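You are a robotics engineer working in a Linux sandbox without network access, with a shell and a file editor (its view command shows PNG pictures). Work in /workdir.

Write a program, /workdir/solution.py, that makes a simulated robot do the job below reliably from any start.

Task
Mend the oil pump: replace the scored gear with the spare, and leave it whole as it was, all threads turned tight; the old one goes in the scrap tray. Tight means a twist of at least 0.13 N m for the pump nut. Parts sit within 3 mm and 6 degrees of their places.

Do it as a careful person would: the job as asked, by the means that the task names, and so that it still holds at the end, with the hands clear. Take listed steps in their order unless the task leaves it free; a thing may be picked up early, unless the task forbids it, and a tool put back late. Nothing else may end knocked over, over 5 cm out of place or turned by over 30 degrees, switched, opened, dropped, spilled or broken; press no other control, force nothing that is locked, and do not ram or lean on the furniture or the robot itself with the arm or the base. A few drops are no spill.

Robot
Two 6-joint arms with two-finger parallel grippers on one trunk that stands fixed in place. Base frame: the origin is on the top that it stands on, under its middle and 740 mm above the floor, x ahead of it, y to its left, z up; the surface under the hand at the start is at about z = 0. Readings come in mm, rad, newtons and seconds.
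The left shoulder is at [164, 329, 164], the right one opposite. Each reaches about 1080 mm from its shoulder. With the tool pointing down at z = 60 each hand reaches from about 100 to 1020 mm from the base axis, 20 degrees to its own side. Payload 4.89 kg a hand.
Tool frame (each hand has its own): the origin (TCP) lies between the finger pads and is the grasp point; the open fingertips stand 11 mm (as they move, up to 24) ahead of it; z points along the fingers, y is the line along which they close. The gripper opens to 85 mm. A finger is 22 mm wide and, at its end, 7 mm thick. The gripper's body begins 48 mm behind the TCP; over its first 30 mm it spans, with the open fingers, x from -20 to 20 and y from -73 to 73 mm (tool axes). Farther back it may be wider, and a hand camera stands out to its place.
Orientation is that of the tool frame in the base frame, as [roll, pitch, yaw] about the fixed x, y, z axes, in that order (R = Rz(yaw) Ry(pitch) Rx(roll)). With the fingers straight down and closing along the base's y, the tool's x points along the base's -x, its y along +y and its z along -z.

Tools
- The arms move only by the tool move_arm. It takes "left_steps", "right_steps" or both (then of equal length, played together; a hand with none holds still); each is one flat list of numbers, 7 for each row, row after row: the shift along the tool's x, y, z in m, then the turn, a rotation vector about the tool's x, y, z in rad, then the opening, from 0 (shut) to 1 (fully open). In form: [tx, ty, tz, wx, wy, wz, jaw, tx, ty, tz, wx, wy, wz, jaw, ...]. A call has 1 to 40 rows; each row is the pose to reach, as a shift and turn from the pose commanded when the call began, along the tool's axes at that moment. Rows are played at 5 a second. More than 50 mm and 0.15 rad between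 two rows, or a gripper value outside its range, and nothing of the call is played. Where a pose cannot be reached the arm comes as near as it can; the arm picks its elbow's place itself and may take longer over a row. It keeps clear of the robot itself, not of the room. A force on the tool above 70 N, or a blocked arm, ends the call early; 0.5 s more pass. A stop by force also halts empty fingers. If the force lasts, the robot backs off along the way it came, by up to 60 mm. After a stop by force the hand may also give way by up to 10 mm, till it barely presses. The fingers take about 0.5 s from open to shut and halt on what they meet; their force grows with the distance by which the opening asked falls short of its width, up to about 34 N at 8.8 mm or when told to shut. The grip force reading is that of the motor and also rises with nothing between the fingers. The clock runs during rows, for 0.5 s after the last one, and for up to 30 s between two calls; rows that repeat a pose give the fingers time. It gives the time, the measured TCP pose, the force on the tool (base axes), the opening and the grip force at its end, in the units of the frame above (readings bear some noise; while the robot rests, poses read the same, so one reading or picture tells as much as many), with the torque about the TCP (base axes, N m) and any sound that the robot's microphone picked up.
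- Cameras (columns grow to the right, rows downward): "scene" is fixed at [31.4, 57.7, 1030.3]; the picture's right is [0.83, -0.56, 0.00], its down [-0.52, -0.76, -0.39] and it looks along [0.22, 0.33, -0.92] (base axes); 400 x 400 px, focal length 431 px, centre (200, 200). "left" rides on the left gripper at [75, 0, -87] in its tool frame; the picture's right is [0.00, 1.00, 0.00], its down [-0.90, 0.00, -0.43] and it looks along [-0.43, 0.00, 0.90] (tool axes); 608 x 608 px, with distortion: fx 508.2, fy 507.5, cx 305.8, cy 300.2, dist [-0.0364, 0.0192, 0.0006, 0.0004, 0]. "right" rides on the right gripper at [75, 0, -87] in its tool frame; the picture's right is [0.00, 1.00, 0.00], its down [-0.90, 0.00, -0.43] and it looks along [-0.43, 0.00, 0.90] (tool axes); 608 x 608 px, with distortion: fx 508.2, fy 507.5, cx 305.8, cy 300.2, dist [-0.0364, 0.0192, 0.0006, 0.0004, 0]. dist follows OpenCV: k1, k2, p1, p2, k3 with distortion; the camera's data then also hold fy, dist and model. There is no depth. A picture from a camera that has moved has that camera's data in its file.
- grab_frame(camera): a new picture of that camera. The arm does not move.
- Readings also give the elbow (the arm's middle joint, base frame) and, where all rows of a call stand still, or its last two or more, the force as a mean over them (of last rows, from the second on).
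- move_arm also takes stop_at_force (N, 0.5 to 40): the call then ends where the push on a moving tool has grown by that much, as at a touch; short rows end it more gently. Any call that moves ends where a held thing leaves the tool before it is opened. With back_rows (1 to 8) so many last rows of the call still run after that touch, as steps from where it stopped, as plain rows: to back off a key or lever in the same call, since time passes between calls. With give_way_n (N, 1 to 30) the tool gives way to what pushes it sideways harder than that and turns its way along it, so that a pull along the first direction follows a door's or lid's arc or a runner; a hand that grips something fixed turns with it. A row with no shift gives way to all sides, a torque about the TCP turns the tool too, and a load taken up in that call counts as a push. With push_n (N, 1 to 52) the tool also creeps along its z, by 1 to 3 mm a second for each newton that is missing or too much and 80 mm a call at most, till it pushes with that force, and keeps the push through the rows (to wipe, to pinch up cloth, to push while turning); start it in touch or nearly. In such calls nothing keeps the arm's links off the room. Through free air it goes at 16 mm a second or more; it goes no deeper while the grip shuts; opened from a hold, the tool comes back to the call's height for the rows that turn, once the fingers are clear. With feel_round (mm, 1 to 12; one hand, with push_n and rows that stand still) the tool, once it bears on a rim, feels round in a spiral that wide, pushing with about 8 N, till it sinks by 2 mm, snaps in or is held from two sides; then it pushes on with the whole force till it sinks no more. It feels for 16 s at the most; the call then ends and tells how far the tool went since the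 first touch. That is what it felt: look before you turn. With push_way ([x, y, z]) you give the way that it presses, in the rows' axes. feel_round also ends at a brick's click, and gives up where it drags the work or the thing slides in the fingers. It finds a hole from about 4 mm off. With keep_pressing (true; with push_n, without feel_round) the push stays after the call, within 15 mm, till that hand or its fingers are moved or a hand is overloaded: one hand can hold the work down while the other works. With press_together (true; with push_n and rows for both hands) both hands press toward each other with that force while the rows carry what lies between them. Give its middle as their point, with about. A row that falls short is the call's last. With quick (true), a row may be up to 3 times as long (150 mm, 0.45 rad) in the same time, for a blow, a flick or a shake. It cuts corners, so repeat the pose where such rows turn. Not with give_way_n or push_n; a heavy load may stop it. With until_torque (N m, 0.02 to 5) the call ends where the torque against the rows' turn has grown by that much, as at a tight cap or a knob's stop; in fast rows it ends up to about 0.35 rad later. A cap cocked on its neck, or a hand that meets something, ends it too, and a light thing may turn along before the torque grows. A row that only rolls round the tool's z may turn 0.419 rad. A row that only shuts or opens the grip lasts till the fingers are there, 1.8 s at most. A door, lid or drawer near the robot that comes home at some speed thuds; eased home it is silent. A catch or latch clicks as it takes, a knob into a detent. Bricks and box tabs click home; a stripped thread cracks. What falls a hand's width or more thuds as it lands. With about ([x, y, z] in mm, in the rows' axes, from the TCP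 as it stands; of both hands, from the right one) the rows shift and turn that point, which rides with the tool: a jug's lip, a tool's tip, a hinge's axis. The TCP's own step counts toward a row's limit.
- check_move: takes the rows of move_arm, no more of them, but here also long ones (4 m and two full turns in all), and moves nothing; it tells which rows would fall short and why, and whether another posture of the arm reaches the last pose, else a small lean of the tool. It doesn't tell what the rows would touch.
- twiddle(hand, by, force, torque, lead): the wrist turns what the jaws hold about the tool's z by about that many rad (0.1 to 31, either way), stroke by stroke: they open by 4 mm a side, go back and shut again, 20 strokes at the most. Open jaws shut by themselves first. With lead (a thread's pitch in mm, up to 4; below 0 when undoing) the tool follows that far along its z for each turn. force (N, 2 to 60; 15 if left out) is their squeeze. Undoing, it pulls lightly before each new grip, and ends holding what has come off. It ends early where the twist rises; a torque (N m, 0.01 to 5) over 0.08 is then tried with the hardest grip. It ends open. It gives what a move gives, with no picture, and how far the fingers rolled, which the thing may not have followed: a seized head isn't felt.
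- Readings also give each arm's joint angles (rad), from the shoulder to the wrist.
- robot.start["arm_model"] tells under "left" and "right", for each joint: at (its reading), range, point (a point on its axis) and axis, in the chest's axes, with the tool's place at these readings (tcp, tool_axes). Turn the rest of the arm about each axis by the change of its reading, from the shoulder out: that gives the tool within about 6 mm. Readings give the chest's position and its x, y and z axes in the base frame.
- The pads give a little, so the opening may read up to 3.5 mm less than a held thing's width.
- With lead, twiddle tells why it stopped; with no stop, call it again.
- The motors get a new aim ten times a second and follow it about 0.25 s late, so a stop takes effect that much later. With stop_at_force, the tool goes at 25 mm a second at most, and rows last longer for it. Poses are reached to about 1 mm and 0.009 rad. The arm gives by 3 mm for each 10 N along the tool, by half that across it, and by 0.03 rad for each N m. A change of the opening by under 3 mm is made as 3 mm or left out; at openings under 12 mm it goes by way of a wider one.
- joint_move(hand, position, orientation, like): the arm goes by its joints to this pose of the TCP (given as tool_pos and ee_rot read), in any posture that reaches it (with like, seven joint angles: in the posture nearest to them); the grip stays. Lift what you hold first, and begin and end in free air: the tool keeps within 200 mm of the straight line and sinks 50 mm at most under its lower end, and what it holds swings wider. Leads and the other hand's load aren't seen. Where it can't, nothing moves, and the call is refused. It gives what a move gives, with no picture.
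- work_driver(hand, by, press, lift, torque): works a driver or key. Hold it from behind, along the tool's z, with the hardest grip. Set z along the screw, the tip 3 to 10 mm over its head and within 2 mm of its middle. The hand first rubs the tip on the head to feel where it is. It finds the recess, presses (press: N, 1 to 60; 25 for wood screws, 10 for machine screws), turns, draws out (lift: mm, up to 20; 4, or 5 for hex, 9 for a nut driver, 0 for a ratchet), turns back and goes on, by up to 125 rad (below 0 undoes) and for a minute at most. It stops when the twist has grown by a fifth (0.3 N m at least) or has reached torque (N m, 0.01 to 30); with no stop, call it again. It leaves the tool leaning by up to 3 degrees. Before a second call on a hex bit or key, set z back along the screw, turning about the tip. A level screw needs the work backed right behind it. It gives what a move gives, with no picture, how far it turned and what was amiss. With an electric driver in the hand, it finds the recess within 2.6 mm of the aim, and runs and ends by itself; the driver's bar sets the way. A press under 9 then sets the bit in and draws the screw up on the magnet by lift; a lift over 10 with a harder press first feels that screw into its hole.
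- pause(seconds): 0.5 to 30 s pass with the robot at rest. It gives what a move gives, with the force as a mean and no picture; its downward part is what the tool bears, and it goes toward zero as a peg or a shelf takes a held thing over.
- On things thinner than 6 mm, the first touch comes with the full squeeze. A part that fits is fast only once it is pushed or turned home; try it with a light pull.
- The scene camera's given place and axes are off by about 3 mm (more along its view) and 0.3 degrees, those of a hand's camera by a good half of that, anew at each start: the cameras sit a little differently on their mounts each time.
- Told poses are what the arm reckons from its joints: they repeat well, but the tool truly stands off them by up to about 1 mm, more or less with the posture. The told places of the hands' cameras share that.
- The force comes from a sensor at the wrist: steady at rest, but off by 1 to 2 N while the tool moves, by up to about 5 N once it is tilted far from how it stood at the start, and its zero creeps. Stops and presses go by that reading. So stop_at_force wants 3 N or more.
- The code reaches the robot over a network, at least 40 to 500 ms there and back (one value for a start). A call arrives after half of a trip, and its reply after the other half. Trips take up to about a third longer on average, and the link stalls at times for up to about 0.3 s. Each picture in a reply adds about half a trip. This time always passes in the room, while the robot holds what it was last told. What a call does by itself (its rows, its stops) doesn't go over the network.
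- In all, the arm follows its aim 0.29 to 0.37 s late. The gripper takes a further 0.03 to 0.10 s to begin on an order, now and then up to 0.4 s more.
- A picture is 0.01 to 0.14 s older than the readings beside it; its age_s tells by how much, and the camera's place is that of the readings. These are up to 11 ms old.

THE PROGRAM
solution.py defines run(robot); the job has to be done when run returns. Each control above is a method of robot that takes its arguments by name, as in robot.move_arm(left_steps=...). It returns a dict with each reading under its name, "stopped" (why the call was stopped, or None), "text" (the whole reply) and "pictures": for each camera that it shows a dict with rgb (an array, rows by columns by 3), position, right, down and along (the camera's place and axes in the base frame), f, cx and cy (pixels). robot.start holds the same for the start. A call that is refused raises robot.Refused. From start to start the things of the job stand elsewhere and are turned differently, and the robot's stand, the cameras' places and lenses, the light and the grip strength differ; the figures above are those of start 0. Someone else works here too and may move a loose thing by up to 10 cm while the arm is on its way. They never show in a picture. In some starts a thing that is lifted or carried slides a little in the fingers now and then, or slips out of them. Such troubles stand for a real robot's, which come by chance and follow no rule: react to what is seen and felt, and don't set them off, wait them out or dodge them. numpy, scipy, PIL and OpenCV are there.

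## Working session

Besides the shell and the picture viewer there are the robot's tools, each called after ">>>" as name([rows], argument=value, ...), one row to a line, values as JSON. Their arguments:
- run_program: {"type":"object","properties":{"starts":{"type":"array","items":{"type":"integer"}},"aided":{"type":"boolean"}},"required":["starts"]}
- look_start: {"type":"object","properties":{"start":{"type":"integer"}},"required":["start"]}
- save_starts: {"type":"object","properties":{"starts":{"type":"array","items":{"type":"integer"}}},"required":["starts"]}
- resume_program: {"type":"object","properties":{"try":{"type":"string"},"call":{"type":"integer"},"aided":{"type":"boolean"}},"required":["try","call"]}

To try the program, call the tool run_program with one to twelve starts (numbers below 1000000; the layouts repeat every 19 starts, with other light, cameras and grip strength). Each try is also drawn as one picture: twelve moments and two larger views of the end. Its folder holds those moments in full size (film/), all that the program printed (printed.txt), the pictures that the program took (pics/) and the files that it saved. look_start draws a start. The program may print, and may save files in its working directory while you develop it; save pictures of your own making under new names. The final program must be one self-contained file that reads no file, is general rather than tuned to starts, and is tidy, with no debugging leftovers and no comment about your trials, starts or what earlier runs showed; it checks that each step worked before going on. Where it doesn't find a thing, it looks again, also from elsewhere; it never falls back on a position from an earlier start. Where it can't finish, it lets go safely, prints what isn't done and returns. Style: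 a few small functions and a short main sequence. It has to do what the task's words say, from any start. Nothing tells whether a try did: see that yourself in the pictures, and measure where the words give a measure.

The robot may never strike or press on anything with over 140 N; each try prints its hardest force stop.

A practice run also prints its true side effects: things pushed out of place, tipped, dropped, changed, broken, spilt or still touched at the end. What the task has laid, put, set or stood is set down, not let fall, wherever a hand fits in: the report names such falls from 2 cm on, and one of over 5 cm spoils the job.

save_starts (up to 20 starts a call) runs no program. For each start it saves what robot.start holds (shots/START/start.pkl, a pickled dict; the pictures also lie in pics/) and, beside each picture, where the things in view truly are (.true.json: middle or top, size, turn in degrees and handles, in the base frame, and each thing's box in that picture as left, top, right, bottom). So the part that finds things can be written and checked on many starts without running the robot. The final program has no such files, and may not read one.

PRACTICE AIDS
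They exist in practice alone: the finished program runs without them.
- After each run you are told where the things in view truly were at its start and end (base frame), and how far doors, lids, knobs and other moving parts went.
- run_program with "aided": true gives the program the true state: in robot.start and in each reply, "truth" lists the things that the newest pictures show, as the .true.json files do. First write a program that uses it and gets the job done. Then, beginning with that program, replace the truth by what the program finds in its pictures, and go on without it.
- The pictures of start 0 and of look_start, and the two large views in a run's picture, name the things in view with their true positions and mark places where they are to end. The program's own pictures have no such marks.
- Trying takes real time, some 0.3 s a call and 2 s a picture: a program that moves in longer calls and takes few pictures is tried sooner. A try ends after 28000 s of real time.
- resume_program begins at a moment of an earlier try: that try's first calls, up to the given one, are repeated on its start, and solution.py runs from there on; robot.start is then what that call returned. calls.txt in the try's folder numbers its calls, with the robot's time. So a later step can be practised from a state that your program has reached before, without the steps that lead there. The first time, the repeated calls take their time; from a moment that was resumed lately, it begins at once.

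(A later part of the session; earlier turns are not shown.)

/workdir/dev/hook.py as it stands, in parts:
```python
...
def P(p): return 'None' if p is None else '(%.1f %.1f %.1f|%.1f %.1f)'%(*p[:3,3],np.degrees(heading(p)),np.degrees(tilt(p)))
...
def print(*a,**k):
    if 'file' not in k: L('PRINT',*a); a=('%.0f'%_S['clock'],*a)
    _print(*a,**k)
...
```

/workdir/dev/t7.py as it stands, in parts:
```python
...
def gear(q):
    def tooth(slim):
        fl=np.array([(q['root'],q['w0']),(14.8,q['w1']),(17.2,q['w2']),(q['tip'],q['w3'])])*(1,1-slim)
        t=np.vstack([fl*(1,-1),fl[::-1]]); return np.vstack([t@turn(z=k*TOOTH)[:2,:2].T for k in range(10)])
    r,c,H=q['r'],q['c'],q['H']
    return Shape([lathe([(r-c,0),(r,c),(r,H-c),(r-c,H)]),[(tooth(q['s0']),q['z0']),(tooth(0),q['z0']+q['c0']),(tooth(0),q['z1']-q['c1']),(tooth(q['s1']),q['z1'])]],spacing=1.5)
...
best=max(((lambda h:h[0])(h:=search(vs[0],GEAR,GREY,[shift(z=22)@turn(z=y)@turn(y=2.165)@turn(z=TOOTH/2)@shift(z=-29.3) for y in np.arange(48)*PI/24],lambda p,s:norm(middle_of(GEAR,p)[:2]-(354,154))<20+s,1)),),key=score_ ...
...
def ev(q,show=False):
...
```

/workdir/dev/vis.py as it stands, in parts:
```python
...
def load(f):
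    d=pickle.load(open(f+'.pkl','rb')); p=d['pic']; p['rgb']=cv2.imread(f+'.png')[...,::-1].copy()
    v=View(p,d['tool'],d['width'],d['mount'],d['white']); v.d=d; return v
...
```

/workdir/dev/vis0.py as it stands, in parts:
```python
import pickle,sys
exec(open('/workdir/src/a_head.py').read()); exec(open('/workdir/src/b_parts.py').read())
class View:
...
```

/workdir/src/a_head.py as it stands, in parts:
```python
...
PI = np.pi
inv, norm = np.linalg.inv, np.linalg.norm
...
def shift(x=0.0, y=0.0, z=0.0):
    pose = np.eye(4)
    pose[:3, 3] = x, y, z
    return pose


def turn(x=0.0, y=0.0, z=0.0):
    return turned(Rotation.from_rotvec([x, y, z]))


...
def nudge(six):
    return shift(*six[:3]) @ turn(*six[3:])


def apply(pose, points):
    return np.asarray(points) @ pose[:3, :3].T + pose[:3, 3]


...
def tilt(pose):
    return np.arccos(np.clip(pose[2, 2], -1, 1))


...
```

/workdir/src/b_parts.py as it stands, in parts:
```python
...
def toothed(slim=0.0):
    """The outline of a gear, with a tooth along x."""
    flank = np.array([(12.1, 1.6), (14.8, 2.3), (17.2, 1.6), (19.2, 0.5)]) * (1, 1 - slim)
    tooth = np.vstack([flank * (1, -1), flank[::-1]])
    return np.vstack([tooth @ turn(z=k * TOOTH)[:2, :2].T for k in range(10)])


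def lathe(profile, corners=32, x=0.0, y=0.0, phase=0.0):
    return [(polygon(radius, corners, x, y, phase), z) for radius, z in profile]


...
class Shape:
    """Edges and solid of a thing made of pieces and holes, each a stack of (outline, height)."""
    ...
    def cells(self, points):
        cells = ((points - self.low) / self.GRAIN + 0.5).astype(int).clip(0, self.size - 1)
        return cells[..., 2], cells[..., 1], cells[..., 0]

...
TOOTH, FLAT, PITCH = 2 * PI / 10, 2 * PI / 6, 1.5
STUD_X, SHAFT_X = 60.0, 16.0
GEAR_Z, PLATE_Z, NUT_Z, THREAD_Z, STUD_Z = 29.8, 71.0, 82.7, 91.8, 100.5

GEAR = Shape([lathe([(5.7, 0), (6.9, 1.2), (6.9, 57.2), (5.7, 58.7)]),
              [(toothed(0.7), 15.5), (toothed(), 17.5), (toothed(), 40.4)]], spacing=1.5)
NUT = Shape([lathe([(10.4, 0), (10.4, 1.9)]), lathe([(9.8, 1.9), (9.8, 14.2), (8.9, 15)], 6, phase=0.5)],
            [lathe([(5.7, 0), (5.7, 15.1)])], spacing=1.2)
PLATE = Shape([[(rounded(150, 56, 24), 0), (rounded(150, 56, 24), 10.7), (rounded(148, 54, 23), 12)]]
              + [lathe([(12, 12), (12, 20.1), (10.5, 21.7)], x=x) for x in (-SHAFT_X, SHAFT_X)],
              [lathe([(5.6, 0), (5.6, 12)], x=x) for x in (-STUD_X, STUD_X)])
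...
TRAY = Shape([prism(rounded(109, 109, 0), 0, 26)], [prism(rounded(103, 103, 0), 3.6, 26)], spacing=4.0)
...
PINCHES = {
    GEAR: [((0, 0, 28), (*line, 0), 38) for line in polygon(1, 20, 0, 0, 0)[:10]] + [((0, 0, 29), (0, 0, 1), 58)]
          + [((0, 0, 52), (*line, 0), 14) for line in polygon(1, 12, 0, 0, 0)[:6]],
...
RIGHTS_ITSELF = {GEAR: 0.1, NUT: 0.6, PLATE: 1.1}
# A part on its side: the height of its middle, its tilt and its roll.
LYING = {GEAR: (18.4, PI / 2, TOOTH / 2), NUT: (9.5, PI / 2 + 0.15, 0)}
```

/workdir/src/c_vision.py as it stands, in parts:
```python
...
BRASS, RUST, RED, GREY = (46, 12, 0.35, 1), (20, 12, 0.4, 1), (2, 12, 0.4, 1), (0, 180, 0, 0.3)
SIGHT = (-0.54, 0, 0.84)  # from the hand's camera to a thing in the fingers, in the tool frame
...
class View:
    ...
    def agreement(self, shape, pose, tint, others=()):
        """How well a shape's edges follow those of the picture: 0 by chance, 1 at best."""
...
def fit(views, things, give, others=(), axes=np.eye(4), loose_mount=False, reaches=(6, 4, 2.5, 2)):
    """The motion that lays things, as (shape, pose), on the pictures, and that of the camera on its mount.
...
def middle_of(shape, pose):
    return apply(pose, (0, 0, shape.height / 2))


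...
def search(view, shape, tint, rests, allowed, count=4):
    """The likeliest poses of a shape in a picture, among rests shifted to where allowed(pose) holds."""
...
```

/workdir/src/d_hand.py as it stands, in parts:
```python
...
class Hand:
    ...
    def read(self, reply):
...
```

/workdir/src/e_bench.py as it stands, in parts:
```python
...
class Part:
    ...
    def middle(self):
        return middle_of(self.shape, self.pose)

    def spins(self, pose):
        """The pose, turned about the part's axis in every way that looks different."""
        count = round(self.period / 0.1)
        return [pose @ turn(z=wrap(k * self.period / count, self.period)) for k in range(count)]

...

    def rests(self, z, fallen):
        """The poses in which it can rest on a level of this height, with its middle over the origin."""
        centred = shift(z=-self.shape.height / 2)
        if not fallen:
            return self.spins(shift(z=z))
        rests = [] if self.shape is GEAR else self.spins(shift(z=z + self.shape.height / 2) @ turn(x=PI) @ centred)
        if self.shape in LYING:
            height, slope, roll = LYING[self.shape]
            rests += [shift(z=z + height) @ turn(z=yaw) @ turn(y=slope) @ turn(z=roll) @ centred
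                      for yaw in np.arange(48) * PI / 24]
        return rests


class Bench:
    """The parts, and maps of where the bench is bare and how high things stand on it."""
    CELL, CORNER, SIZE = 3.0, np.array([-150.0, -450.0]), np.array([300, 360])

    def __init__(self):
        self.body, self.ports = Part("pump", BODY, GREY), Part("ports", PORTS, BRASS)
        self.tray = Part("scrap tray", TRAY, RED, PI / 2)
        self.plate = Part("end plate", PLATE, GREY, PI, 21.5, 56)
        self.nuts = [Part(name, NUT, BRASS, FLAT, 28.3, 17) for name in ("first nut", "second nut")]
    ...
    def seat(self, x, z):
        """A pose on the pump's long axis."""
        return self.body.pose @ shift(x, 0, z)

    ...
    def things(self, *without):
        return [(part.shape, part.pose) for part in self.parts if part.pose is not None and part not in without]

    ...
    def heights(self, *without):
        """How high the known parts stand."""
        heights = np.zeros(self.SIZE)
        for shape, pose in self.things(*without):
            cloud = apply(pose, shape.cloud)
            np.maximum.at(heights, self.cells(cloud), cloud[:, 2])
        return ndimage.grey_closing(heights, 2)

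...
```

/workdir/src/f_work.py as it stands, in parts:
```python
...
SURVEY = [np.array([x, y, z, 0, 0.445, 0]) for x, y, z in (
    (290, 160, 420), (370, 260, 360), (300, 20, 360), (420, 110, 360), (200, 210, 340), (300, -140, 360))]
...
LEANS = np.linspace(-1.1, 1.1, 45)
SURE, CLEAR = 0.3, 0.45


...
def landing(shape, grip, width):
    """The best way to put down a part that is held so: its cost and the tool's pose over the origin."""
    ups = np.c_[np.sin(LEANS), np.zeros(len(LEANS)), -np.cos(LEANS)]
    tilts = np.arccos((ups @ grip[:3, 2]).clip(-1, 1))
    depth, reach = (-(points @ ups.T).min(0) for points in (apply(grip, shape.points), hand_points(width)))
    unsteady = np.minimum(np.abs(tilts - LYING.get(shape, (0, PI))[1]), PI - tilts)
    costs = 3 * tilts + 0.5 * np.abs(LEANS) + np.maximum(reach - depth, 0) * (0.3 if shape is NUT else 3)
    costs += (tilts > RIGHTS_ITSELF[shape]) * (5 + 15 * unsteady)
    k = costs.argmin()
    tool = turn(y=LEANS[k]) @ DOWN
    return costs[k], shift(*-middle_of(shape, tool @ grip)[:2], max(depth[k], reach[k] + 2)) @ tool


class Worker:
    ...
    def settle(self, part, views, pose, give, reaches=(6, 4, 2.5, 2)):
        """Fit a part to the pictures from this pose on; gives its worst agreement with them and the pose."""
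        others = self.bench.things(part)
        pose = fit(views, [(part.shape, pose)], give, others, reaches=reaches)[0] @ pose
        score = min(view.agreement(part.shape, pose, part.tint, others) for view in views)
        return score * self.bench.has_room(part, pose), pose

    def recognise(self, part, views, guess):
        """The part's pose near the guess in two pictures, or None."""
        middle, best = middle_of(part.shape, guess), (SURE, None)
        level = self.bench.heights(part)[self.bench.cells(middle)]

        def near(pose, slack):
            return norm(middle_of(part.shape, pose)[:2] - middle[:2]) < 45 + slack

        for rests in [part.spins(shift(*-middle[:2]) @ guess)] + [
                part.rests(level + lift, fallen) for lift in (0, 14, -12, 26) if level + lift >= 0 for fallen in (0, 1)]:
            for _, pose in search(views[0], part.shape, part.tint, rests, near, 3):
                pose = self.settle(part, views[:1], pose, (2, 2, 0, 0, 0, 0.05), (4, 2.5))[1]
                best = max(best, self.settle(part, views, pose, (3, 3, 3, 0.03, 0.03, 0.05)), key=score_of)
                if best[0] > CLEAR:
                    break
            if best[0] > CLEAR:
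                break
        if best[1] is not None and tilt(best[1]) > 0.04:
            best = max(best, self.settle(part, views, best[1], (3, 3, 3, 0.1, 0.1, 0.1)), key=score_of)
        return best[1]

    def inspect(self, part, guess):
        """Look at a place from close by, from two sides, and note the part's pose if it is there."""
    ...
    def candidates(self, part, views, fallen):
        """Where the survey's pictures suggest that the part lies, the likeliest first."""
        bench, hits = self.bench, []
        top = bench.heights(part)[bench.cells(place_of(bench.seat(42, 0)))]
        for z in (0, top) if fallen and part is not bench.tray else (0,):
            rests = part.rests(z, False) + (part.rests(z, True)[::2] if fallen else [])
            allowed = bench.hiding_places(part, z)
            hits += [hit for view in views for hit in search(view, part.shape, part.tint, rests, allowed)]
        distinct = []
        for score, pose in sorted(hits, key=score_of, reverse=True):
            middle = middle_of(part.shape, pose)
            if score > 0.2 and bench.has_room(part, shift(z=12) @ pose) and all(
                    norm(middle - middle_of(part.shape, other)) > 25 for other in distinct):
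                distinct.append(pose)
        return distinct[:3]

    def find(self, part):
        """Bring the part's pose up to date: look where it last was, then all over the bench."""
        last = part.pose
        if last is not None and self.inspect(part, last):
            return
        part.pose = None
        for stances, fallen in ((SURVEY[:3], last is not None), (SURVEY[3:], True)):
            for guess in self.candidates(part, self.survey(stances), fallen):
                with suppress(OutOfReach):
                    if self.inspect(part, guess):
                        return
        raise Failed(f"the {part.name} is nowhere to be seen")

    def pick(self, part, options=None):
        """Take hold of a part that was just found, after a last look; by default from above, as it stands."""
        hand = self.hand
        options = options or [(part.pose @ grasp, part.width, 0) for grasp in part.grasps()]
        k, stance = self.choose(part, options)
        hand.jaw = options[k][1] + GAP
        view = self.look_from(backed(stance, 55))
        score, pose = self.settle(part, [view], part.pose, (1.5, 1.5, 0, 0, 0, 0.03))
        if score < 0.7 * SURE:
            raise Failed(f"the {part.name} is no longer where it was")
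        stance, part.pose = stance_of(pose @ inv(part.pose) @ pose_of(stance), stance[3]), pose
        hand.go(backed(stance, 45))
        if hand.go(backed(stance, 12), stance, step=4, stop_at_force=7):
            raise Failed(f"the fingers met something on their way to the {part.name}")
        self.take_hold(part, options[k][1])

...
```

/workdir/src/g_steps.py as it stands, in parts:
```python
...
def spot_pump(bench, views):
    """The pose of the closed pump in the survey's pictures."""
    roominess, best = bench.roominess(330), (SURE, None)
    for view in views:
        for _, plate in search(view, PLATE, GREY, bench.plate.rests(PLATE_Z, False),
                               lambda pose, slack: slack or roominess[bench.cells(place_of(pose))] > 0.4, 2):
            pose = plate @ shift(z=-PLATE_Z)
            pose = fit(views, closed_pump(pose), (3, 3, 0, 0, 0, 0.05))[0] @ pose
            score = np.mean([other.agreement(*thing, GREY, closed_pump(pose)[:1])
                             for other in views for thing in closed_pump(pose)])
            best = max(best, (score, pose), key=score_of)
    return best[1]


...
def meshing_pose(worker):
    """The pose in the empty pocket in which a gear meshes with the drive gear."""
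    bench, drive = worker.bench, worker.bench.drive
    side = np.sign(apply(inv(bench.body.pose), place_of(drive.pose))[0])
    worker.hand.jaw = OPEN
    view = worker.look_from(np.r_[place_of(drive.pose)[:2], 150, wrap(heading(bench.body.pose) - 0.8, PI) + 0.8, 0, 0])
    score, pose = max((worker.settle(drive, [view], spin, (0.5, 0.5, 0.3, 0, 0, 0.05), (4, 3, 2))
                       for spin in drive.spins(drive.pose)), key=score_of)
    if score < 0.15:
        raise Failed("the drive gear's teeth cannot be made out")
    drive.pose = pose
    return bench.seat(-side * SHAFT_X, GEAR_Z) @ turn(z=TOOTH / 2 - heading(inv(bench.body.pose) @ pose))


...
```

View /tmp/m.png

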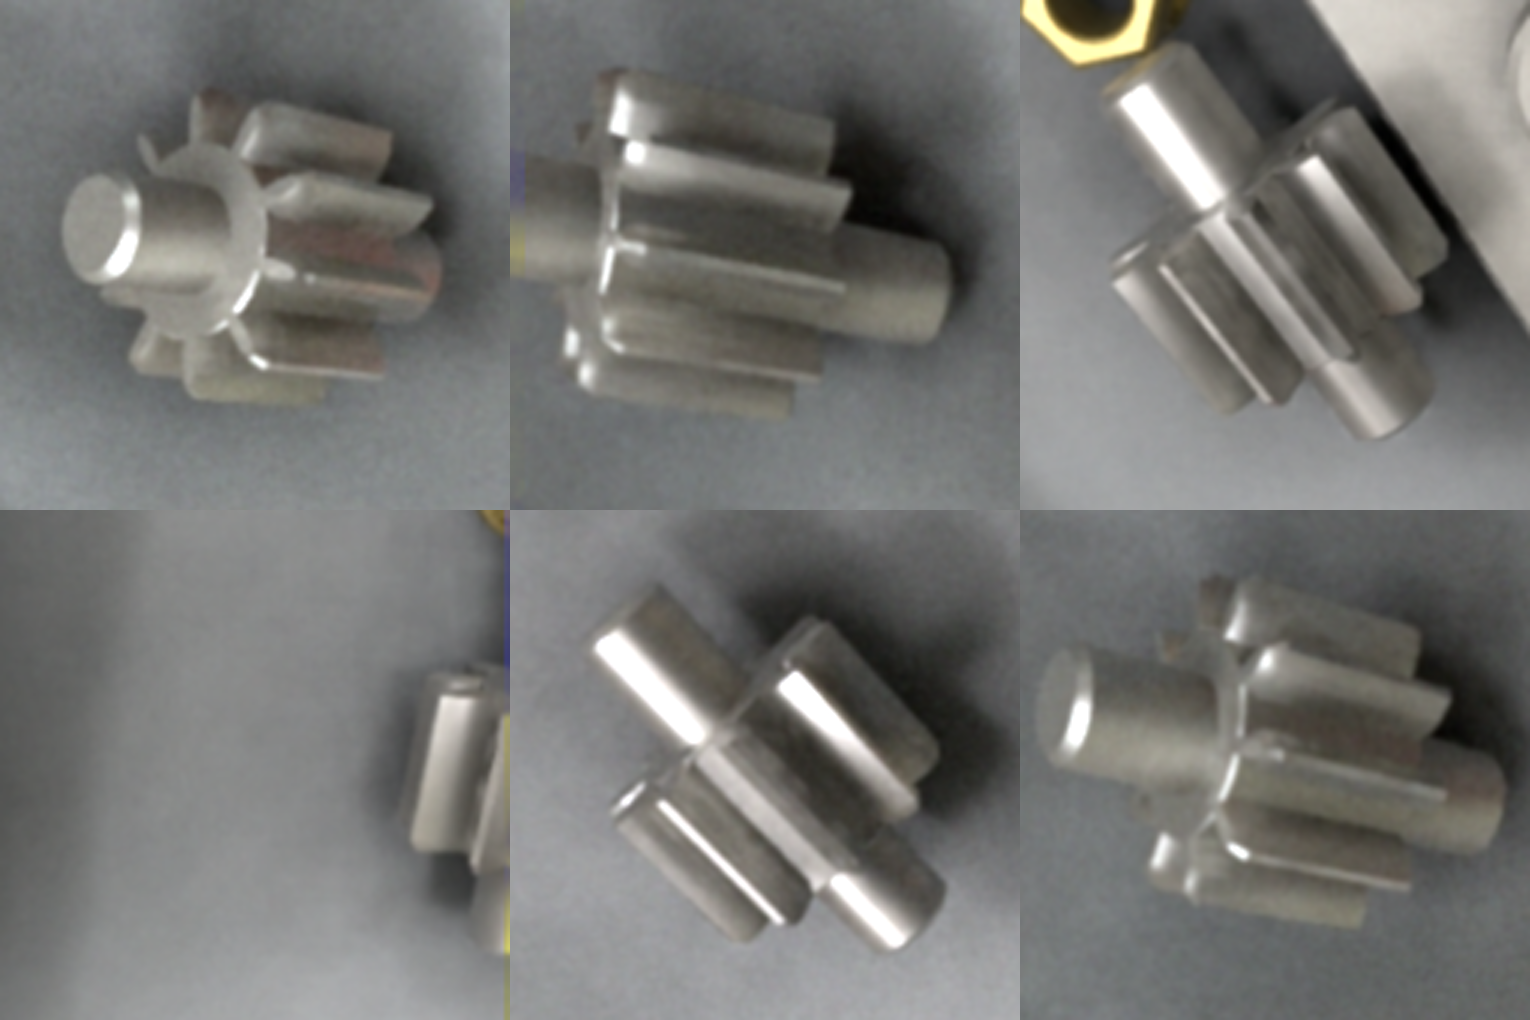

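```bash
cd /workdir; cat > dev/t8.py <<'E'
exec(open('/workdir/dev/t7.py').read().split('def ev(')[0])
def parts(q):
    def tooth(slim):
        fl=np.array([(q['root'],q['w0']),(14.8,q['w1']),(17.2,q['w2']),(q['tip'],q['w3'])])*(1,1-slim)
        t=np.vstack([fl*(1,-1),fl[::-1]]); return np.vstack([t@turn(z=k*TOOTH)[:2,:2].T for k in range(10)])
    r,c,H=q['r'],q['c'],q['H']
    return Shape([lathe([(r-c,0),(r,c),(r,H-c),(r-c,H)])],spacing=1),Shape([[(tooth(0),q['z0']),(tooth(0),q['z1'])]],spacing=1)
q=dict(root=12.1,w0=1.8,w1=2.3,w2=1.7,w3=.5,tip=19.5,r=6.9,c=1.0,H=58,z0=16.8,z1=41.2,c0=.6,c1=.6,s0=.1,s1=.1)
G=gear(q); S,T=parts(q)
for vs,p in sets:
    p=fit(vs,[(G,p)],(3,3,3,.05,.05,.05))[0]@p
    out=[]
    for sh,o in ((S,T),(T,S)):
        m=fit(vs,[(sh,p)],(0.3,0.3,2,0,0,0),others=[(o,p.copy())],axes=p,reaches=(5,4,3,2))[0]
        out.append((inv(p)@m@p)[2,3])
    print(P(p),'%.2f'%np.mean([v.agreement(G,p,GREY) for v in vs]),np.round(out,2),'teeth-shaft %.2f'%(out[1]-out[0]))
E
OMP_NUM_THREADS=1 python3 dev/t8.py
```

```text
(91.8 253.7 -0.2|-11.5 0.2) 0.62 [ 0.49 -0.5 ] teeth-shaft -0.99
(119.8 152.9 -0.9|2.7 0.2) 0.57 [ 0.44 -0.53] teeth-shaft -0.97
(154.8 258.3 18.2|-29.9 87.0) 0.52 [ 0.54 -0.53] teeth-shaft -1.06
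(90.7 175.5 -0.2|-103.3 0.8) 0.52 [ 0.73 -0.57] teeth-shaft -1.30
(365.9 206.2 -1.1|-0.2 0.2) 0.60 [ 0.39 -0.55] teeth-shaft -0.95
(244.1 122.7 0.2|4.4 0.3) 0.63 [ 0.56 -0.55] teeth-shaft -1.11
(206.4 86.7 17.5|-11.4 88.7) 0.56 [ 0.69 -0.17] teeth-shaft -0.86
(350.3 225.9 -0.4|-21.1 0.6) 0.56 [ 0.45 -0.53] teeth-shaft -0.98
(354.9 130.6 38.4|-114.1 124.5) 0.51 [ 0.34 -0.02] teeth-shaft -0.37
(154.9 258.7 18.6|-24.6 88.6) 0.53 [ 0.65 -0.73] teeth-shaft -1.38
```

```bash
cd /workdir; python3 - <<'E'
def sub(f,a,b,n=1):
    s=open(f).read(); assert s.count(a)>=1,(f,a); open(f,'w').write(s.replace(a,b) if n==0 else s.replace(a,b,n))
f='src/b_parts.py'
sub(f,'[(12.1, 1.6), (14.8, 2.3), (17.2, 1.6), (19.2, 0.5)]','[(12.1, 1.8), (14.8, 2.3), (17.2, 1.7), (19.5, 0.5)]')
sub(f,'''GEAR = Shape([lathe([(5.7, 0), (6.9, 1.2), (6.9, 57.2), (5.7, 58.7)]),
              [(toothed(0.7), 15.5), (toothed(), 17.5), (toothed(), 40.4)]], spacing=1.5)
''','''GEAR_PIECES = [lathe([(5.8, 0), (6.9, 1.1), (6.9, 56.9), (5.8, 58)]),
               [(toothed(0.7), 15.5), (toothed(), 16.6), (toothed(), 40.3)]]
GEAR = Shape(GEAR_PIECES, spacing=1.5)
SHAFT, TEETH = (Shape([piece], spacing=1.0) for piece in GEAR_PIECES)
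''')
sub(f,'''# A part on its side: the height of its middle, its tilt and its roll.
LYING = {GEAR: (18.4, PI / 2, TOOTH / 2), NUT: (9.5, PI / 2 + 0.15, 0)}
''','''# The tilts at which a fallen part comes to rest.
FALLEN = {GEAR: (0.9, PI / 2, 2.16, PI), NUT: (1.72, PI), PLATE: (PI,), TRAY: ()}
''')
sub(f,'''(*line, 0), 38) for''','''(*line, 0), 39) for''')
f='src/e_bench.py'
s=open(f).read()
a=s.index('    def rests(');b=s.index('class Bench')
s=s[:a]+'''    def rests(self, z, tilts):
        """Its poses on a level of this height at these tilts, with its middle over the origin."""
        rests = []
        for slope in tilts:
            pose = turn(y=slope) @ turn(z=TOOTH / 2 * (self.shape is GEAR)) @ shift(z=-self.shape.height / 2)
            pose = shift(z=z - apply(pose, self.shape.points)[:, 2].min()) @ pose
            rests += self.spins(pose) if slope in (0, PI) else [turn(z=k * PI / 24) @ pose for k in range(48)]
        return rests


'''+s[b:]
open(f,'w').write(s)
f='src/f_work.py'
sub(f,'''        unsteady = np.minimum(np.abs(tilts - LYING.get(shape, (0, PI))[1]), PI - tilts)
'''[4:],'''    unsteady = np.abs(tilts[:, None] - FALLEN[shape]).min(1)
''')
sub(f,'''        for rests in [part.spins(shift(*-middle[:2]) @ guess)] + [
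                part.rests(level + lift, fallen) for lift in (0, 14, -12, 26) if level + lift >= 0 for fallen in (0, 1)]:
''','''        for rests in [part.spins(shift(*-middle[:2]) @ guess)] + [
                part.rests(level + lift, tilts) for lift in (0, 14, -12, 26) if level + lift >= 0
                for tilts in ([0], FALLEN[part.shape])]:
''')
sub(f,'''            rests = part.rests(z, False) + (part.rests(z, True)[::2] if fallen else [])
''','''            rests = part.rests(z, [0]) + (part.rests(z, FALLEN[part.shape])[::2] if fallen else [])
''')
sub(f,'''        return best[1]

    def inspect(''','''        if best[1] is not None and part is self.bench.spare and self.is_upended(views, best[1]):
            flipped = best[1] @ shift(z=28) @ turn(x=PI) @ shift(z=-28)
            return self.settle(part, views, flipped, (3, 3, 3, 0.03, 0.03, 0.05))[1]
        return best[1]

    def is_upended(self, views, pose):
        """Whether the spare is the other way up than this pose has it: its teeth sit nearer its foot."""
        others, slides = self.bench.things(self.bench.spare), []
        for piece, other in ((SHAFT, TEETH), (TEETH, SHAFT)):
            motion = fit(views, [(piece, pose)], (0.3, 0.3, 2, 0, 0, 0), [(other, pose), *others], axes=pose)[0]
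            slides.append((inv(pose) @ motion @ pose)[2, 3])
        return slides[1] - slides[0] > 1

    def inspect(''')
sub('src/g_steps.py','bench.plate.rests(PLATE_Z, False)','bench.plate.rests(PLATE_Z, [0])')
E
cat > dev/t8.py <<'E'
exec(open('/workdir/dev/t7.py').read().split('def ev(')[0])
def delta(vs,p):
    out=[]
    for sh,o in ((SHAFT,TEETH),(TEETH,SHAFT)):
        m=fit(vs,[(sh,p)],(0.3,0.3,2,0,0,0),others=[(o,p.copy())],axes=p)[0]
        out.append((inv(p)@m@p)[2,3])
    return '%.2f d %.2f'%(min(v.agreement(GEAR,p,GREY) for v in vs),out[1]-out[0])
for vs,p in sets:
    p=fit(vs,[(GEAR,p)],(3,3,3,.05,.05,.05))[0]@p
    f=p@shift(z=28)@turn(x=PI)@shift(z=-28); f=fit(vs,[(GEAR,f)],(3,3,3,.05,.05,.05))[0]@f
    print(P(p),delta(vs,p),'| flipped',delta(vs,f))
for f in ('016_start0/v085','016_start3/v039','016_start2/v040','016_start5/v038'):
    v=load('runs/'+f); p0=v.tool@v.d['grip']
    p=fit([v],[(GEAR,p0)],(1.5,.4,2,.005,.03,.03),axes=v.tool,reaches=(7,5,3,2))[0]@p0
    print(f,np.round(middle_of(GEAR,inv(v.tool)@p)-middle_of(GEAR,v.d['grip']),1),v.agreement(GEAR,p,GREY))
E
OMP_NUM_THREADS=1 python3 dev/t8.py
```

```text
(91.7 253.6 0.2|-11.5 0.2) 0.59 d -0.26 | flipped 0.58 d 1.22
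(119.6 152.7 -0.5|2.7 0.3) 0.51 d -0.17 | flipped 0.52 d 1.10
(154.4 258.0 18.9|-26.9 87.9) 0.52 d -0.40 | flipped 0.47 d 1.99
(90.6 175.2 0.3|-103.3 0.3) 0.47 d -0.56 | flipped 0.47 d 1.76
(365.9 206.2 -0.6|-0.1 0.3) 0.56 d -0.18 | flipped 0.54 d 1.08
(243.9 122.6 0.6|4.5 0.2) 0.59 d -0.40 | flipped 0.56 d 1.30
(206.1 86.2 18.8|1.3 90.0) 0.50 d -0.34 | flipped 0.45 d 2.12
(350.4 225.9 0.1|-21.1 0.5) 0.51 d -0.20 | flipped 0.51 d 1.00
(354.8 130.8 38.3|-114.3 124.5) 0.54 d -0.04 | flipped 0.50 d 1.58
(154.5 258.1 19.1|-21.4 89.5) 0.52 d -0.52 | flipped 0.47 d 2.06
016_start0/v085 [ 0.1 -0.4 -1.4] 0.6145135431439679
016_start3/v039 [ 1.2 -0.8 -1.7] 0.5872209889383984
016_start2/v040 [ 0.6 -0.3 -1.6] 0.6042789664634598
016_start5/v038 [ 0.3  0.8 -1.5] 0.6188388287602512
```

```bash
cd /workdir; python3 - <<'E'
def sub(f,a,b,n=1):
    s=open(f).read(); assert s.count(a)>=1,(f,a); open(f,'w').write(s.replace(a,b) if n==0 else s.replace(a,b,n))
f='src/b_parts.py'
sub(f,'(toothed(0.7), 15.5), (toothed(), 16.6)','(toothed(0.7), 15.8), (toothed(), 16.7)')
sub(f,'(0.9, PI / 2, 2.16, PI)','(0.9, PI / 2, 2.16)')
f='src/f_work.py'; s=open(f).read()
a=s.index('    def recognise(');b=s.index('    def is_upended(')
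s=s[:a]+'''    def hypotheses(self, part, view, guess):
        """Poses near the guess that suit one picture: as guessed, then in any rest on any likely level."""
        middle = middle_of(part.shape, guess)
        level = self.bench.heights(part)[self.bench.cells(middle)]

        def near(pose, slack):
            return norm(middle_of(part.shape, pose)[:2] - middle[:2]) < 45 + slack

        for rests in [part.spins(shift(*-middle[:2]) @ guess)] + [
                part.rests(level + lift, tilts) for lift in (0, 14, -12, 26) if level + lift >= 0
                for tilts in ([0], FALLEN[part.shape])]:
            for _, pose in search(view, part.shape, part.tint, rests, near, 3):
                yield self.settle(part, [view], pose, (2, 2, 0, 0, 0, 0.05), (4, 2.5))[1]

    def recognise(self, part, views, guess):
        """The part's pose near the guess in two pictures, or None."""
        hits, jolts = [(0, guess)], np.random.default_rng(0).normal(0, (2, 2, 3, 0.15, 0.15, 0.15), (3, 12, 6))
        for pose in self.hypotheses(part, views[0], guess):
            hits.append(self.settle(part, views, pose, LOOSE))
            if hits[-1][0] > CLEAR:
                break
        hits.sort(key=score_of, reverse=True)
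        for k, hit in enumerate(hits[:3] if 0.15 < hits[0][0] < SURE + 0.1 else []):
            for jolt in jolts[k]:
                middle = shift(*middle_of(part.shape, hit[1]))
                hit = max(hit, self.settle(part, views, middle @ nudge(jolt) @ inv(middle) @ hit[1], LOOSE), key=score_of)
            hits.append(hit)
        score, pose = max(hits, key=score_of)
        if score < SURE:
            return None
        if part.shape is GEAR and tilt(pose) > 0.6 and self.is_upended(part, views, pose):
            pose = pose @ shift(z=28) @ turn(x=PI) @ shift(z=-28)
        return self.settle(part, views, pose, (3, 3, 3, 0.1, 0.1, 0.1))[1] if tilt(pose) > 0.04 else pose

'''+s[b:]
s=s.replace('''    def is_upended(self, views, pose):
        """Whether the spare is the other way up than this pose has it: its teeth sit nearer its foot."""
        others, slides = self.bench.things(self.bench.spare), []''','''    def is_upended(self, gear, views, pose):
        """Whether a gear lies the other way round than this pose has it; its teeth sit nearer its foot."""
        others, slides = self.bench.things(gear), []''').replace('slides[1] - slides[0] > 1','slides[1] - slides[0] > 0.7')
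s=s.replace('SURE, CLEAR = 0.3, 0.45\n','SURE, CLEAR = 0.33, 0.45\nLOOSE = (3, 3, 3, 0.03, 0.03, 0.05)\n')
s=s.replace('''        for stances, fallen in ((SURVEY[:3], last is not None), (SURVEY[3:], True)):''','''        for stances, fallen in [(SURVEY[:3], False)] * (last is None) + [(SURVEY[:3], True), (SURVEY[3:], True)]:''')
s=s.replace("0.7 * SURE","0.6 * SURE")
open(f,'w').write(s)
f='src/g_steps.py'
sub(f,'bench.seat(-side * SHAFT_X, GEAR_Z)','bench.seat(-side * (SHAFT_X + 0.5), GEAR_Z)')
sub(f,'''    """The pose in the empty pocket in which a gear meshes with the drive gear."""''','''    """The pose in the empty pocket in which a gear meshes with the drive gear, with a little play."""''')
E
cat > dev/log.sh <<'E'
#!/bin/bash
# usage: log.sh run from to
awk -v a=$2 -v b=$3 '$1>=a && $1<=b' /workdir/runs/$1/log.txt | grep -vE "settle .* 1 |settle .* 2 (-|0\.[012])|lateral|look v|SIGHT" | sed -E 's/ +/ /g; s/ Tz [-0-9.]+//; s/stopped in row/st/; s/\(right hand\): //; s/the force on the tool changed by as much as was asked.*/touch/; s/; the commanded pose is now the measured one//' | cut -c1-${4:-170}
E
cat > dev/key.sh <<'E'
#!/bin/bash
# usage: key.sh run [from] [to]
awk -v a=${2:-0} -v b=${3:-1e9} '$1>=a && $1<=b' /workdir/runs/$1/log.txt | grep -E "STEP|INSPECT|CAND|PICK|PUT|PRINT|GRIP.*moved \((-?0\.[1-9]|-?[1-9])|heard|limit" | sed -E 's/ +/ /g; s/ Tz [-0-9.]+//; s/ cpu [0-9.]+//; s/stopped in row/st/; s/\(right hand\): //; s/; the commanded pose is now the measured one//' | cut -c1-165
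E
chmod +x dev/*.sh; dev/build.sh
```

```text
1298 solution.py
```

>>> run_program(starts=[1,4,5,6,7,8,9,10], aided=true)

```text
start 1: the program ran to its end; ended at 902 s after 526 calls; force stops 0; side effects: none; picture: runs/018_start1/film.png
truly, at the start (base frame, mm): spare middle [245.0, 124.0, 29.0], turned 112.0 degrees; pump end plate middle [350.0, 55.0, 81.0], turned -90.0 degrees; scrap tray top [390.0, 315.0, 4.0], turned -90.0 degrees; leaflet middle [603.0, 126.0, 133.0], turned -85.0 degrees; scrap tray middle [390.0, 315.0, 13.0], turned -90.0 degrees; leaflet middle [589.0, -375.0, 133.0], turned -90.0 degrees; starter motor middle [949.0, -111.0, 182.0], turned -100.0 degrees; outlet holder middle [255.0, -190.0, 40.0], turned -90.0 degrees
truly, at the end (base frame, mm): pump end plate middle [350.0, 55.0, 81.0], turned -90.0 degrees; pump nut middle [350.0, 115.0, 90.0], turned -157.0 degrees; pump nut middle [350.0, -5.0, 90.0], turned 20.0 degrees; scored gear middle [391.0, 317.0, 33.0], turned -53.0 degrees; scrap tray top [390.0, 315.0, 4.0], turned -90.0 degrees; outlet holder middle [255.0, -190.0, 40.0], turned -90.0 degrees; leaflet middle [603.0, 126.0, 133.0], turned -85.0 degrees; outlet holder middle [255.0, -265.0, 40.0], turned -90.0 degrees; gear block middle [260.0, 255.0, 12.0], turned -90.0 degrees; scrap tray middle [390.0, 315.0, 13.0], turned -90.0 degrees
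302 Trouble: the second nut slipped out of the fingers
539 Trouble: the spare gear slipped out of the fingers
902 The pump is mended.

start 4: the program ran to its end; ended at 1004 s after 581 calls; force stops 0; side effects: none; picture: runs/018_start4/film.png
truly, at the start (base frame, mm): spare middle [155.0, 32.0, 29.0], turned 165.0 degrees; pump end plate middle [300.0, 105.0, 81.0], turned -90.0 degrees; pump nut middle [300.0, 165.0, 90.0], turned -90.0 degrees; pump nut middle [300.0, 45.0, 90.0], turned -90.0 degrees; scrap tray top [340.0, 365.0, 4.0], turned -90.0 degrees; leaflet middle [563.0, 161.0, 133.0], turned -92.0 degrees; scrap tray middle [340.0, 365.0, 13.0], turned -90.0 degrees
truly, at the end (base frame, mm): pump end plate middle [301.0, 105.0, 81.0], turned -90.0 degrees; pump nut middle [300.0, 165.0, 90.0], turned 50.0 degrees; pump nut middle [300.0, 45.0, 90.0], turned -158.0 degrees; scored gear middle [342.0, 364.0, 33.0], turned -84.0 degrees; scrap tray top [340.0, 365.0, 4.0], turned -90.0 degrees; gear block middle [210.0, 305.0, 12.0], turned -90.0 degrees; leaflet middle [563.0, 161.0, 133.0], turned -92.0 degrees; scrap tray middle [340.0, 365.0, 13.0], turned -90.0 degrees; outlet holder middle [205.0, -140.0, 40.0], turned -90.0 degrees
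309 Trouble: the second nut slipped out of the fingers
356 Trouble: the hand has no room at the second nut
430 Trouble: the fingers met something on their way to the second nut
453 Trouble: the fingers met something on their way to the second nut
477 Trouble: the fingers met something on their way to the second nut
1004 The pump is mended.

start 5: the program ran to its end; ended at 690 s after 397 calls; force stops 0; side effects: none; picture: runs/018_start5/film.png
truly, at the start (base frame, mm): spare middle [353.0, 226.0, 29.0], turned 123.0 degrees; pump end plate middle [250.0, 105.0, 81.0], turned -90.0 degrees; pump nut middle [250.0, 165.0, 90.0], turned -90.0 degrees; pump nut middle [250.0, 45.0, 90.0], turned -90.0 degrees; leaflet middle [525.0, 211.0, 133.0], turned -97.0 degrees; scrap tray middle [290.0, 365.0, 13.0], turned -90.0 degrees; shop rag middle [858.0, 429.0, 154.0], its own corners [[855.0, 324.0, 143.0], [844.0, 427.0, 141.0], [885.0, 545.0, 141.0], [822.0, 419.0, 141.0]], 42% lying open; outlet holder middle [155.0, -140.0, 40.0], turned -90.0 degrees
truly, at the end (base frame, mm): drive gear middle [250.0, 121.0, 52.0], turned -90.0 degrees; spare middle [391.0, 172.0, 19.0], turned -144.0 degrees; pump end plate middle [128.0, 102.0, 11.0], turned -90.0 degrees; pump nut middle [151.0, 223.0, 8.0], turned -150.0 degrees; pump nut middle [211.0, -42.0, 8.0], turned -150.0 degrees; scored gear middle [289.0, 365.0, 33.0], turned -84.0 degrees; scrap tray top [290.0, 365.0, 4.0], turned -90.0 degrees; leaflet middle [525.0, 211.0, 133.0], turned -97.0 degrees; scrap tray middle [290.0, 365.0, 13.0], turned -90.0 degrees; gear block middle [160.0, 305.0, 12.0], turned -90.0 degrees
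548 Trouble: the arm does not reach there
567 Trouble: the arm does not reach there
587 Trouble: the arm does not reach there
607 Trouble: the arm does not reach there
627 Trouble: the arm does not reach there
647 Trouble: the arm does not reach there
667 Trouble: the arm does not reach there
686 Trouble: the arm does not reach there
690 Not done: fit the spare gear; put the end plate back; tighten the first nut; tighten the second nut

start 6: the program ran to its end; ended at 964 s after 443 calls; force stops 0; side effects: none; picture: runs/018_start6/film.png
truly, at the start (base frame, mm): spare middle [268.0, 39.0, 29.0], turned 157.0 degrees; pump end plate middle [350.0, 55.0, 81.0], turned -90.0 degrees; pump nut middle [350.0, 115.0, 90.0], turned -90.0 degrees; pump nut middle [350.0, -5.0, 90.0], turned -90.0 degrees; scrap tray top [390.0, 315.0, 4.0], turned -90.0 degrees; leaflet middle [606.0, 158.0, 133.0], turned -96.0 degrees; scrap tray middle [390.0, 315.0, 13.0], turned -90.0 degrees; starter motor middle [949.0, -111.0, 182.0], turned -100.0 degrees; leaflet middle [589.0, -375.0, 133.0], turned -90.0 degrees
truly, at the end (base frame, mm): pump end plate middle [350.0, 54.0, 81.0], turned -90.0 degrees; pump nut middle [350.0, 115.0, 90.0], turned -71.0 degrees; pump nut middle [350.0, -5.0, 90.0], turned -162.0 degrees; scored gear middle [389.0, 315.0, 33.0], turned -53.0 degrees; scrap tray top [390.0, 315.0, 4.0], turned -90.0 degrees; outlet holder middle [255.0, -190.0, 40.0], turned -90.0 degrees; leaflet middle [606.0, 158.0, 133.0], turned -96.0 degrees; outlet holder middle [255.0, -265.0, 40.0], turned -90.0 degrees; gear block middle [260.0, 255.0, 12.0], turned -90.0 degrees; scrap tray middle [390.0, 315.0, 13.0],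 turned -90.0 degrees
964 The pump is mended.

start 7: the program ran to its end; ended at 990 s after 494 calls; force stops 0; side effects: none; picture: runs/018_start7/film.png
truly, at the start (base frame, mm): spare middle [415.0, 153.0, 29.0], turned -76.0 degrees; pump end plate middle [350.0, 55.0, 81.0], turned -90.0 degrees; pump nut middle [350.0, 115.0, 90.0], turned -90.0 degrees; pump nut middle [350.0, -5.0, 90.0], turned -90.0 degrees; scrap tray top [390.0, 315.0, 4.0], turned -90.0 degrees; leaflet middle [606.0, 144.0, 133.0], turned -80.0 degrees; scrap tray middle [390.0, 315.0, 13.0], turned -90.0 degrees; leaflet middle [589.0, -375.0, 133.0], turned -90.0 degrees; starter motor middle [949.0, -111.0, 182.0], turned -100.0 degrees; gear block middle [260.0, 255.0, 12.0], turned -90.0 degrees
truly, at the end (base frame, mm): pump end plate middle [350.0, 55.0, 81.0], turned -90.0 degrees; pump nut middle [350.0, 115.0, 90.0], turned -99.0 degrees; pump nut middle [350.0, -5.0, 90.0], turned -160.0 degrees; scored gear middle [388.0, 317.0, 33.0], turned -53.0 degrees; scrap tray top [390.0, 315.0, 4.0], turned -90.0 degrees; outlet holder middle [255.0, -190.0, 40.0], turned -90.0 degrees; leaflet middle [606.0, 144.0, 133.0], turned -80.0 degrees; outlet holder middle [255.0, -265.0, 40.0], turned -90.0 degrees; gear block middle [260.0, 255.0, 12.0], turned -90.0 degrees; scrap tray middle [390.0, 315.0, 13.0], turned -90.0 degrees
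517 Trouble: the spare gear slipped out of the fingers
598 Trouble: the end plate slipped out of the fingers
620 Trouble: the end plate slipped out of the fingers
990 The pump is mended.

start 8: the program ran to its end; ended at 831 s after 461 calls; force stops 0; side effects: none; picture: runs/018_start8/film.png
truly, at the start (base frame, mm): spare middle [179.0, 200.0, 29.0], turned -160.0 degrees; pump end plate middle [350.0, 55.0, 81.0], turned -90.0 degrees; pump nut middle [350.0, 115.0, 90.0], turned -90.0 degrees; pump nut middle [350.0, -5.0, 90.0], turned -90.0 degrees; scrap tray top [390.0, 315.0, 4.0], turned -90.0 degrees; leaflet middle [606.0, 109.0, 133.0], turned -99.0 degrees; scrap tray middle [390.0, 315.0, 13.0], turned -90.0 degrees; leaflet middle [589.0, -375.0, 133.0], turned -90.0 degrees; starter motor middle [950.0, -110.0, 182.0], turned -100.0 degrees; outlet holder middle [255.0, -190.0, 40.0], turned -90.0 degrees; gear block middle [260.0, 255.0, 12.0], turned -90.0 degrees; outlet holder middle [255.0, -265.0, 40.0], turned -90.0 degrees
truly, at the end (base frame, mm): pump end plate middle [350.0, 55.0, 81.0], turned -90.0 degrees; pump nut middle [350.0, 115.0, 90.0], turned -70.0 degrees; pump nut middle [350.0, -5.0, 90.0], turned -161.0 degrees; scored gear middle [388.0, 315.0, 33.0], turned -53.0 degrees; scrap tray top [390.0, 315.0, 4.0], turned -90.0 degrees; outlet holder middle [255.0, -190.0, 40.0], turned -90.0 degrees; leaflet middle [606.0, 109.0, 133.0], turned -99.0 degrees; gear block middle [260.0, 255.0, 12.0], turned -90.0 degrees; outlet holder middle [255.0, -265.0, 40.0], turned -90.0 degrees; scrap tray middle [390.0, 315.0, 13.0], turned -90.0 degrees
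470 Trouble: the end plate is no longer where it was
831 The pump is mended.

start 9: the program ran to its end; ended at 832 s after 763 calls; force stops 0; side effects: none; picture: runs/018_start9/film.png
truly, at the start (base frame, mm): spare middle [192.0, -3.0, 29.0], turned -157.0 degrees; pump end plate middle [300.0, 105.0, 81.0], turned -90.0 degrees; pump nut middle [300.0, 165.0, 90.0], turned -90.0 degrees; pump nut middle [300.0, 45.0, 90.0], turned -90.0 degrees; scrap tray top [173.0, 123.0, 4.0], turned -69.0 degrees; shop rag middle [908.0, 429.0, 154.0], its own corners [[905.0, 324.0, 143.0], [894.0, 427.0, 141.0], [935.0, 545.0, 141.0], [872.0, 419.0, 141.0]], 42% lying open; leaflet middle [509.0, 243.0, 133.0], turned -82.0 degrees; leaflet middle [539.0, -325.0, 133.0], turned -90.0 degrees; outlet holder middle [205.0, -140.0, 40.0], turned -90.0 degrees
truly, at the end (base frame, mm): pump end plate middle [300.0, 104.0, 81.0], turned -90.0 degrees; pump nut middle [297.0, 348.0, 9.0], turned -162.0 degrees; pump nut middle [184.0, -13.0, 8.0], turned -147.0 degrees; scored gear middle [174.0, 124.0, 33.0], turned -63.0 degrees; scrap tray top [173.0, 123.0, 4.0], turned -69.0 degrees; gear block middle [210.0, 305.0, 12.0], turned -90.0 degrees; leaflet middle [509.0, 243.0, 133.0], turned -82.0 degrees; scrap tray middle [173.0, 123.0, 13.0], turned -69.0 degrees
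563 Trouble: the fingers missed the first nut
592 Trouble: the hand has no room at the first nut
621 Trouble: the first nut is no longer where it was
642 Trouble: the first nut is no longer where it was
699 Trouble: the hand has no room at the first nut
736 Trouble: the hand has no room at the first nut
774 Trouble: the hand has no room at the first nut
810 Trouble: the hand has no room at the first nut
832 Not done: tighten the first nut; tighten the second nut

start 10: the program ran to its end; ended at 675 s after 611 calls; force stops 0; side effects: none; picture: runs/018_start10/film.png
truly, at the start (base frame, mm): spare middle [288.0, 206.0, 29.0], turned -86.0 degrees; pump end plate middle [350.0, 155.0, 81.0], turned -90.0 degrees; pump nut middle [350.0, 215.0, 90.0], turned -90.0 degrees; pump nut middle [350.0, 95.0, 90.0], turned -90.0 degrees; scrap tray top [390.0, 415.0, 4.0], turned -90.0 degrees; outlet holder middle [255.0, -90.0, 40.0], turned -90.0 degrees; leaflet middle [568.0, 264.0, 133.0], turned -88.0 degrees; outlet holder middle [255.0, -165.0, 40.0], turned -90.0 degrees; scrap tray middle [390.0, 415.0, 13.0], turned -90.0 degrees; outlet holder middle [255.0, -240.0, 40.0], turned -90.0 degrees; gear block middle [260.0, 355.0, 12.0], turned -90.0 degrees
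truly, at the end (base frame, mm): drive gear middle [350.0, 171.0, 52.0], turned -90.0 degrees; spare middle [288.0, 206.0, 29.0], turned -86.0 degrees; pump end plate middle [209.0, 125.0, 11.0], turned -90.0 degrees; pump nut middle [365.0, 305.0, 8.0], turned -91.0 degrees; pump nut middle [328.0, 34.0, 8.0], turned -106.0 degrees; scored gear middle [350.0, 138.0, 59.0], turned -72.0 degrees; scrap tray top [390.0, 415.0, 4.0], turned -90.0 degrees; outlet holder middle [255.0, -165.0, 40.0], turned -90.0 degrees; outlet holder middle [255.0, -90.0, 40.0], turned -90.0 degrees; outlet holder middle [255.0, -240.0, 40.0], turned -90.0 degrees; breather cap middle [255.0, -315.0, 10.0], turned -90.0 degrees; leaflet middle [589.0, -275.0, 133.0], turned -90.0 degrees; speed lever middle [267.0, -375.0, 8.0], turned -90.0 degrees
306 Trouble: the second nut slipped out of the fingers
419 Trouble: the scrap tray is nowhere to be seen
461 Trouble: the scrap tray is nowhere to be seen
494 Trouble: the scrap tray is nowhere to be seen
537 Trouble: the scrap tray is nowhere to be seen
568 Trouble: the scrap tray is nowhere to be seen
599 Trouble: the scrap tray is nowhere to be seen
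641 Trouble: the scrap tray is nowhere to be seen
672 Trouble: the scrap tray is nowhere to be seen
675 Not done: put the scored gear in the scrap tray; fit the spare gear; put the end plate back; tighten the first nut; tighten the second nut
```

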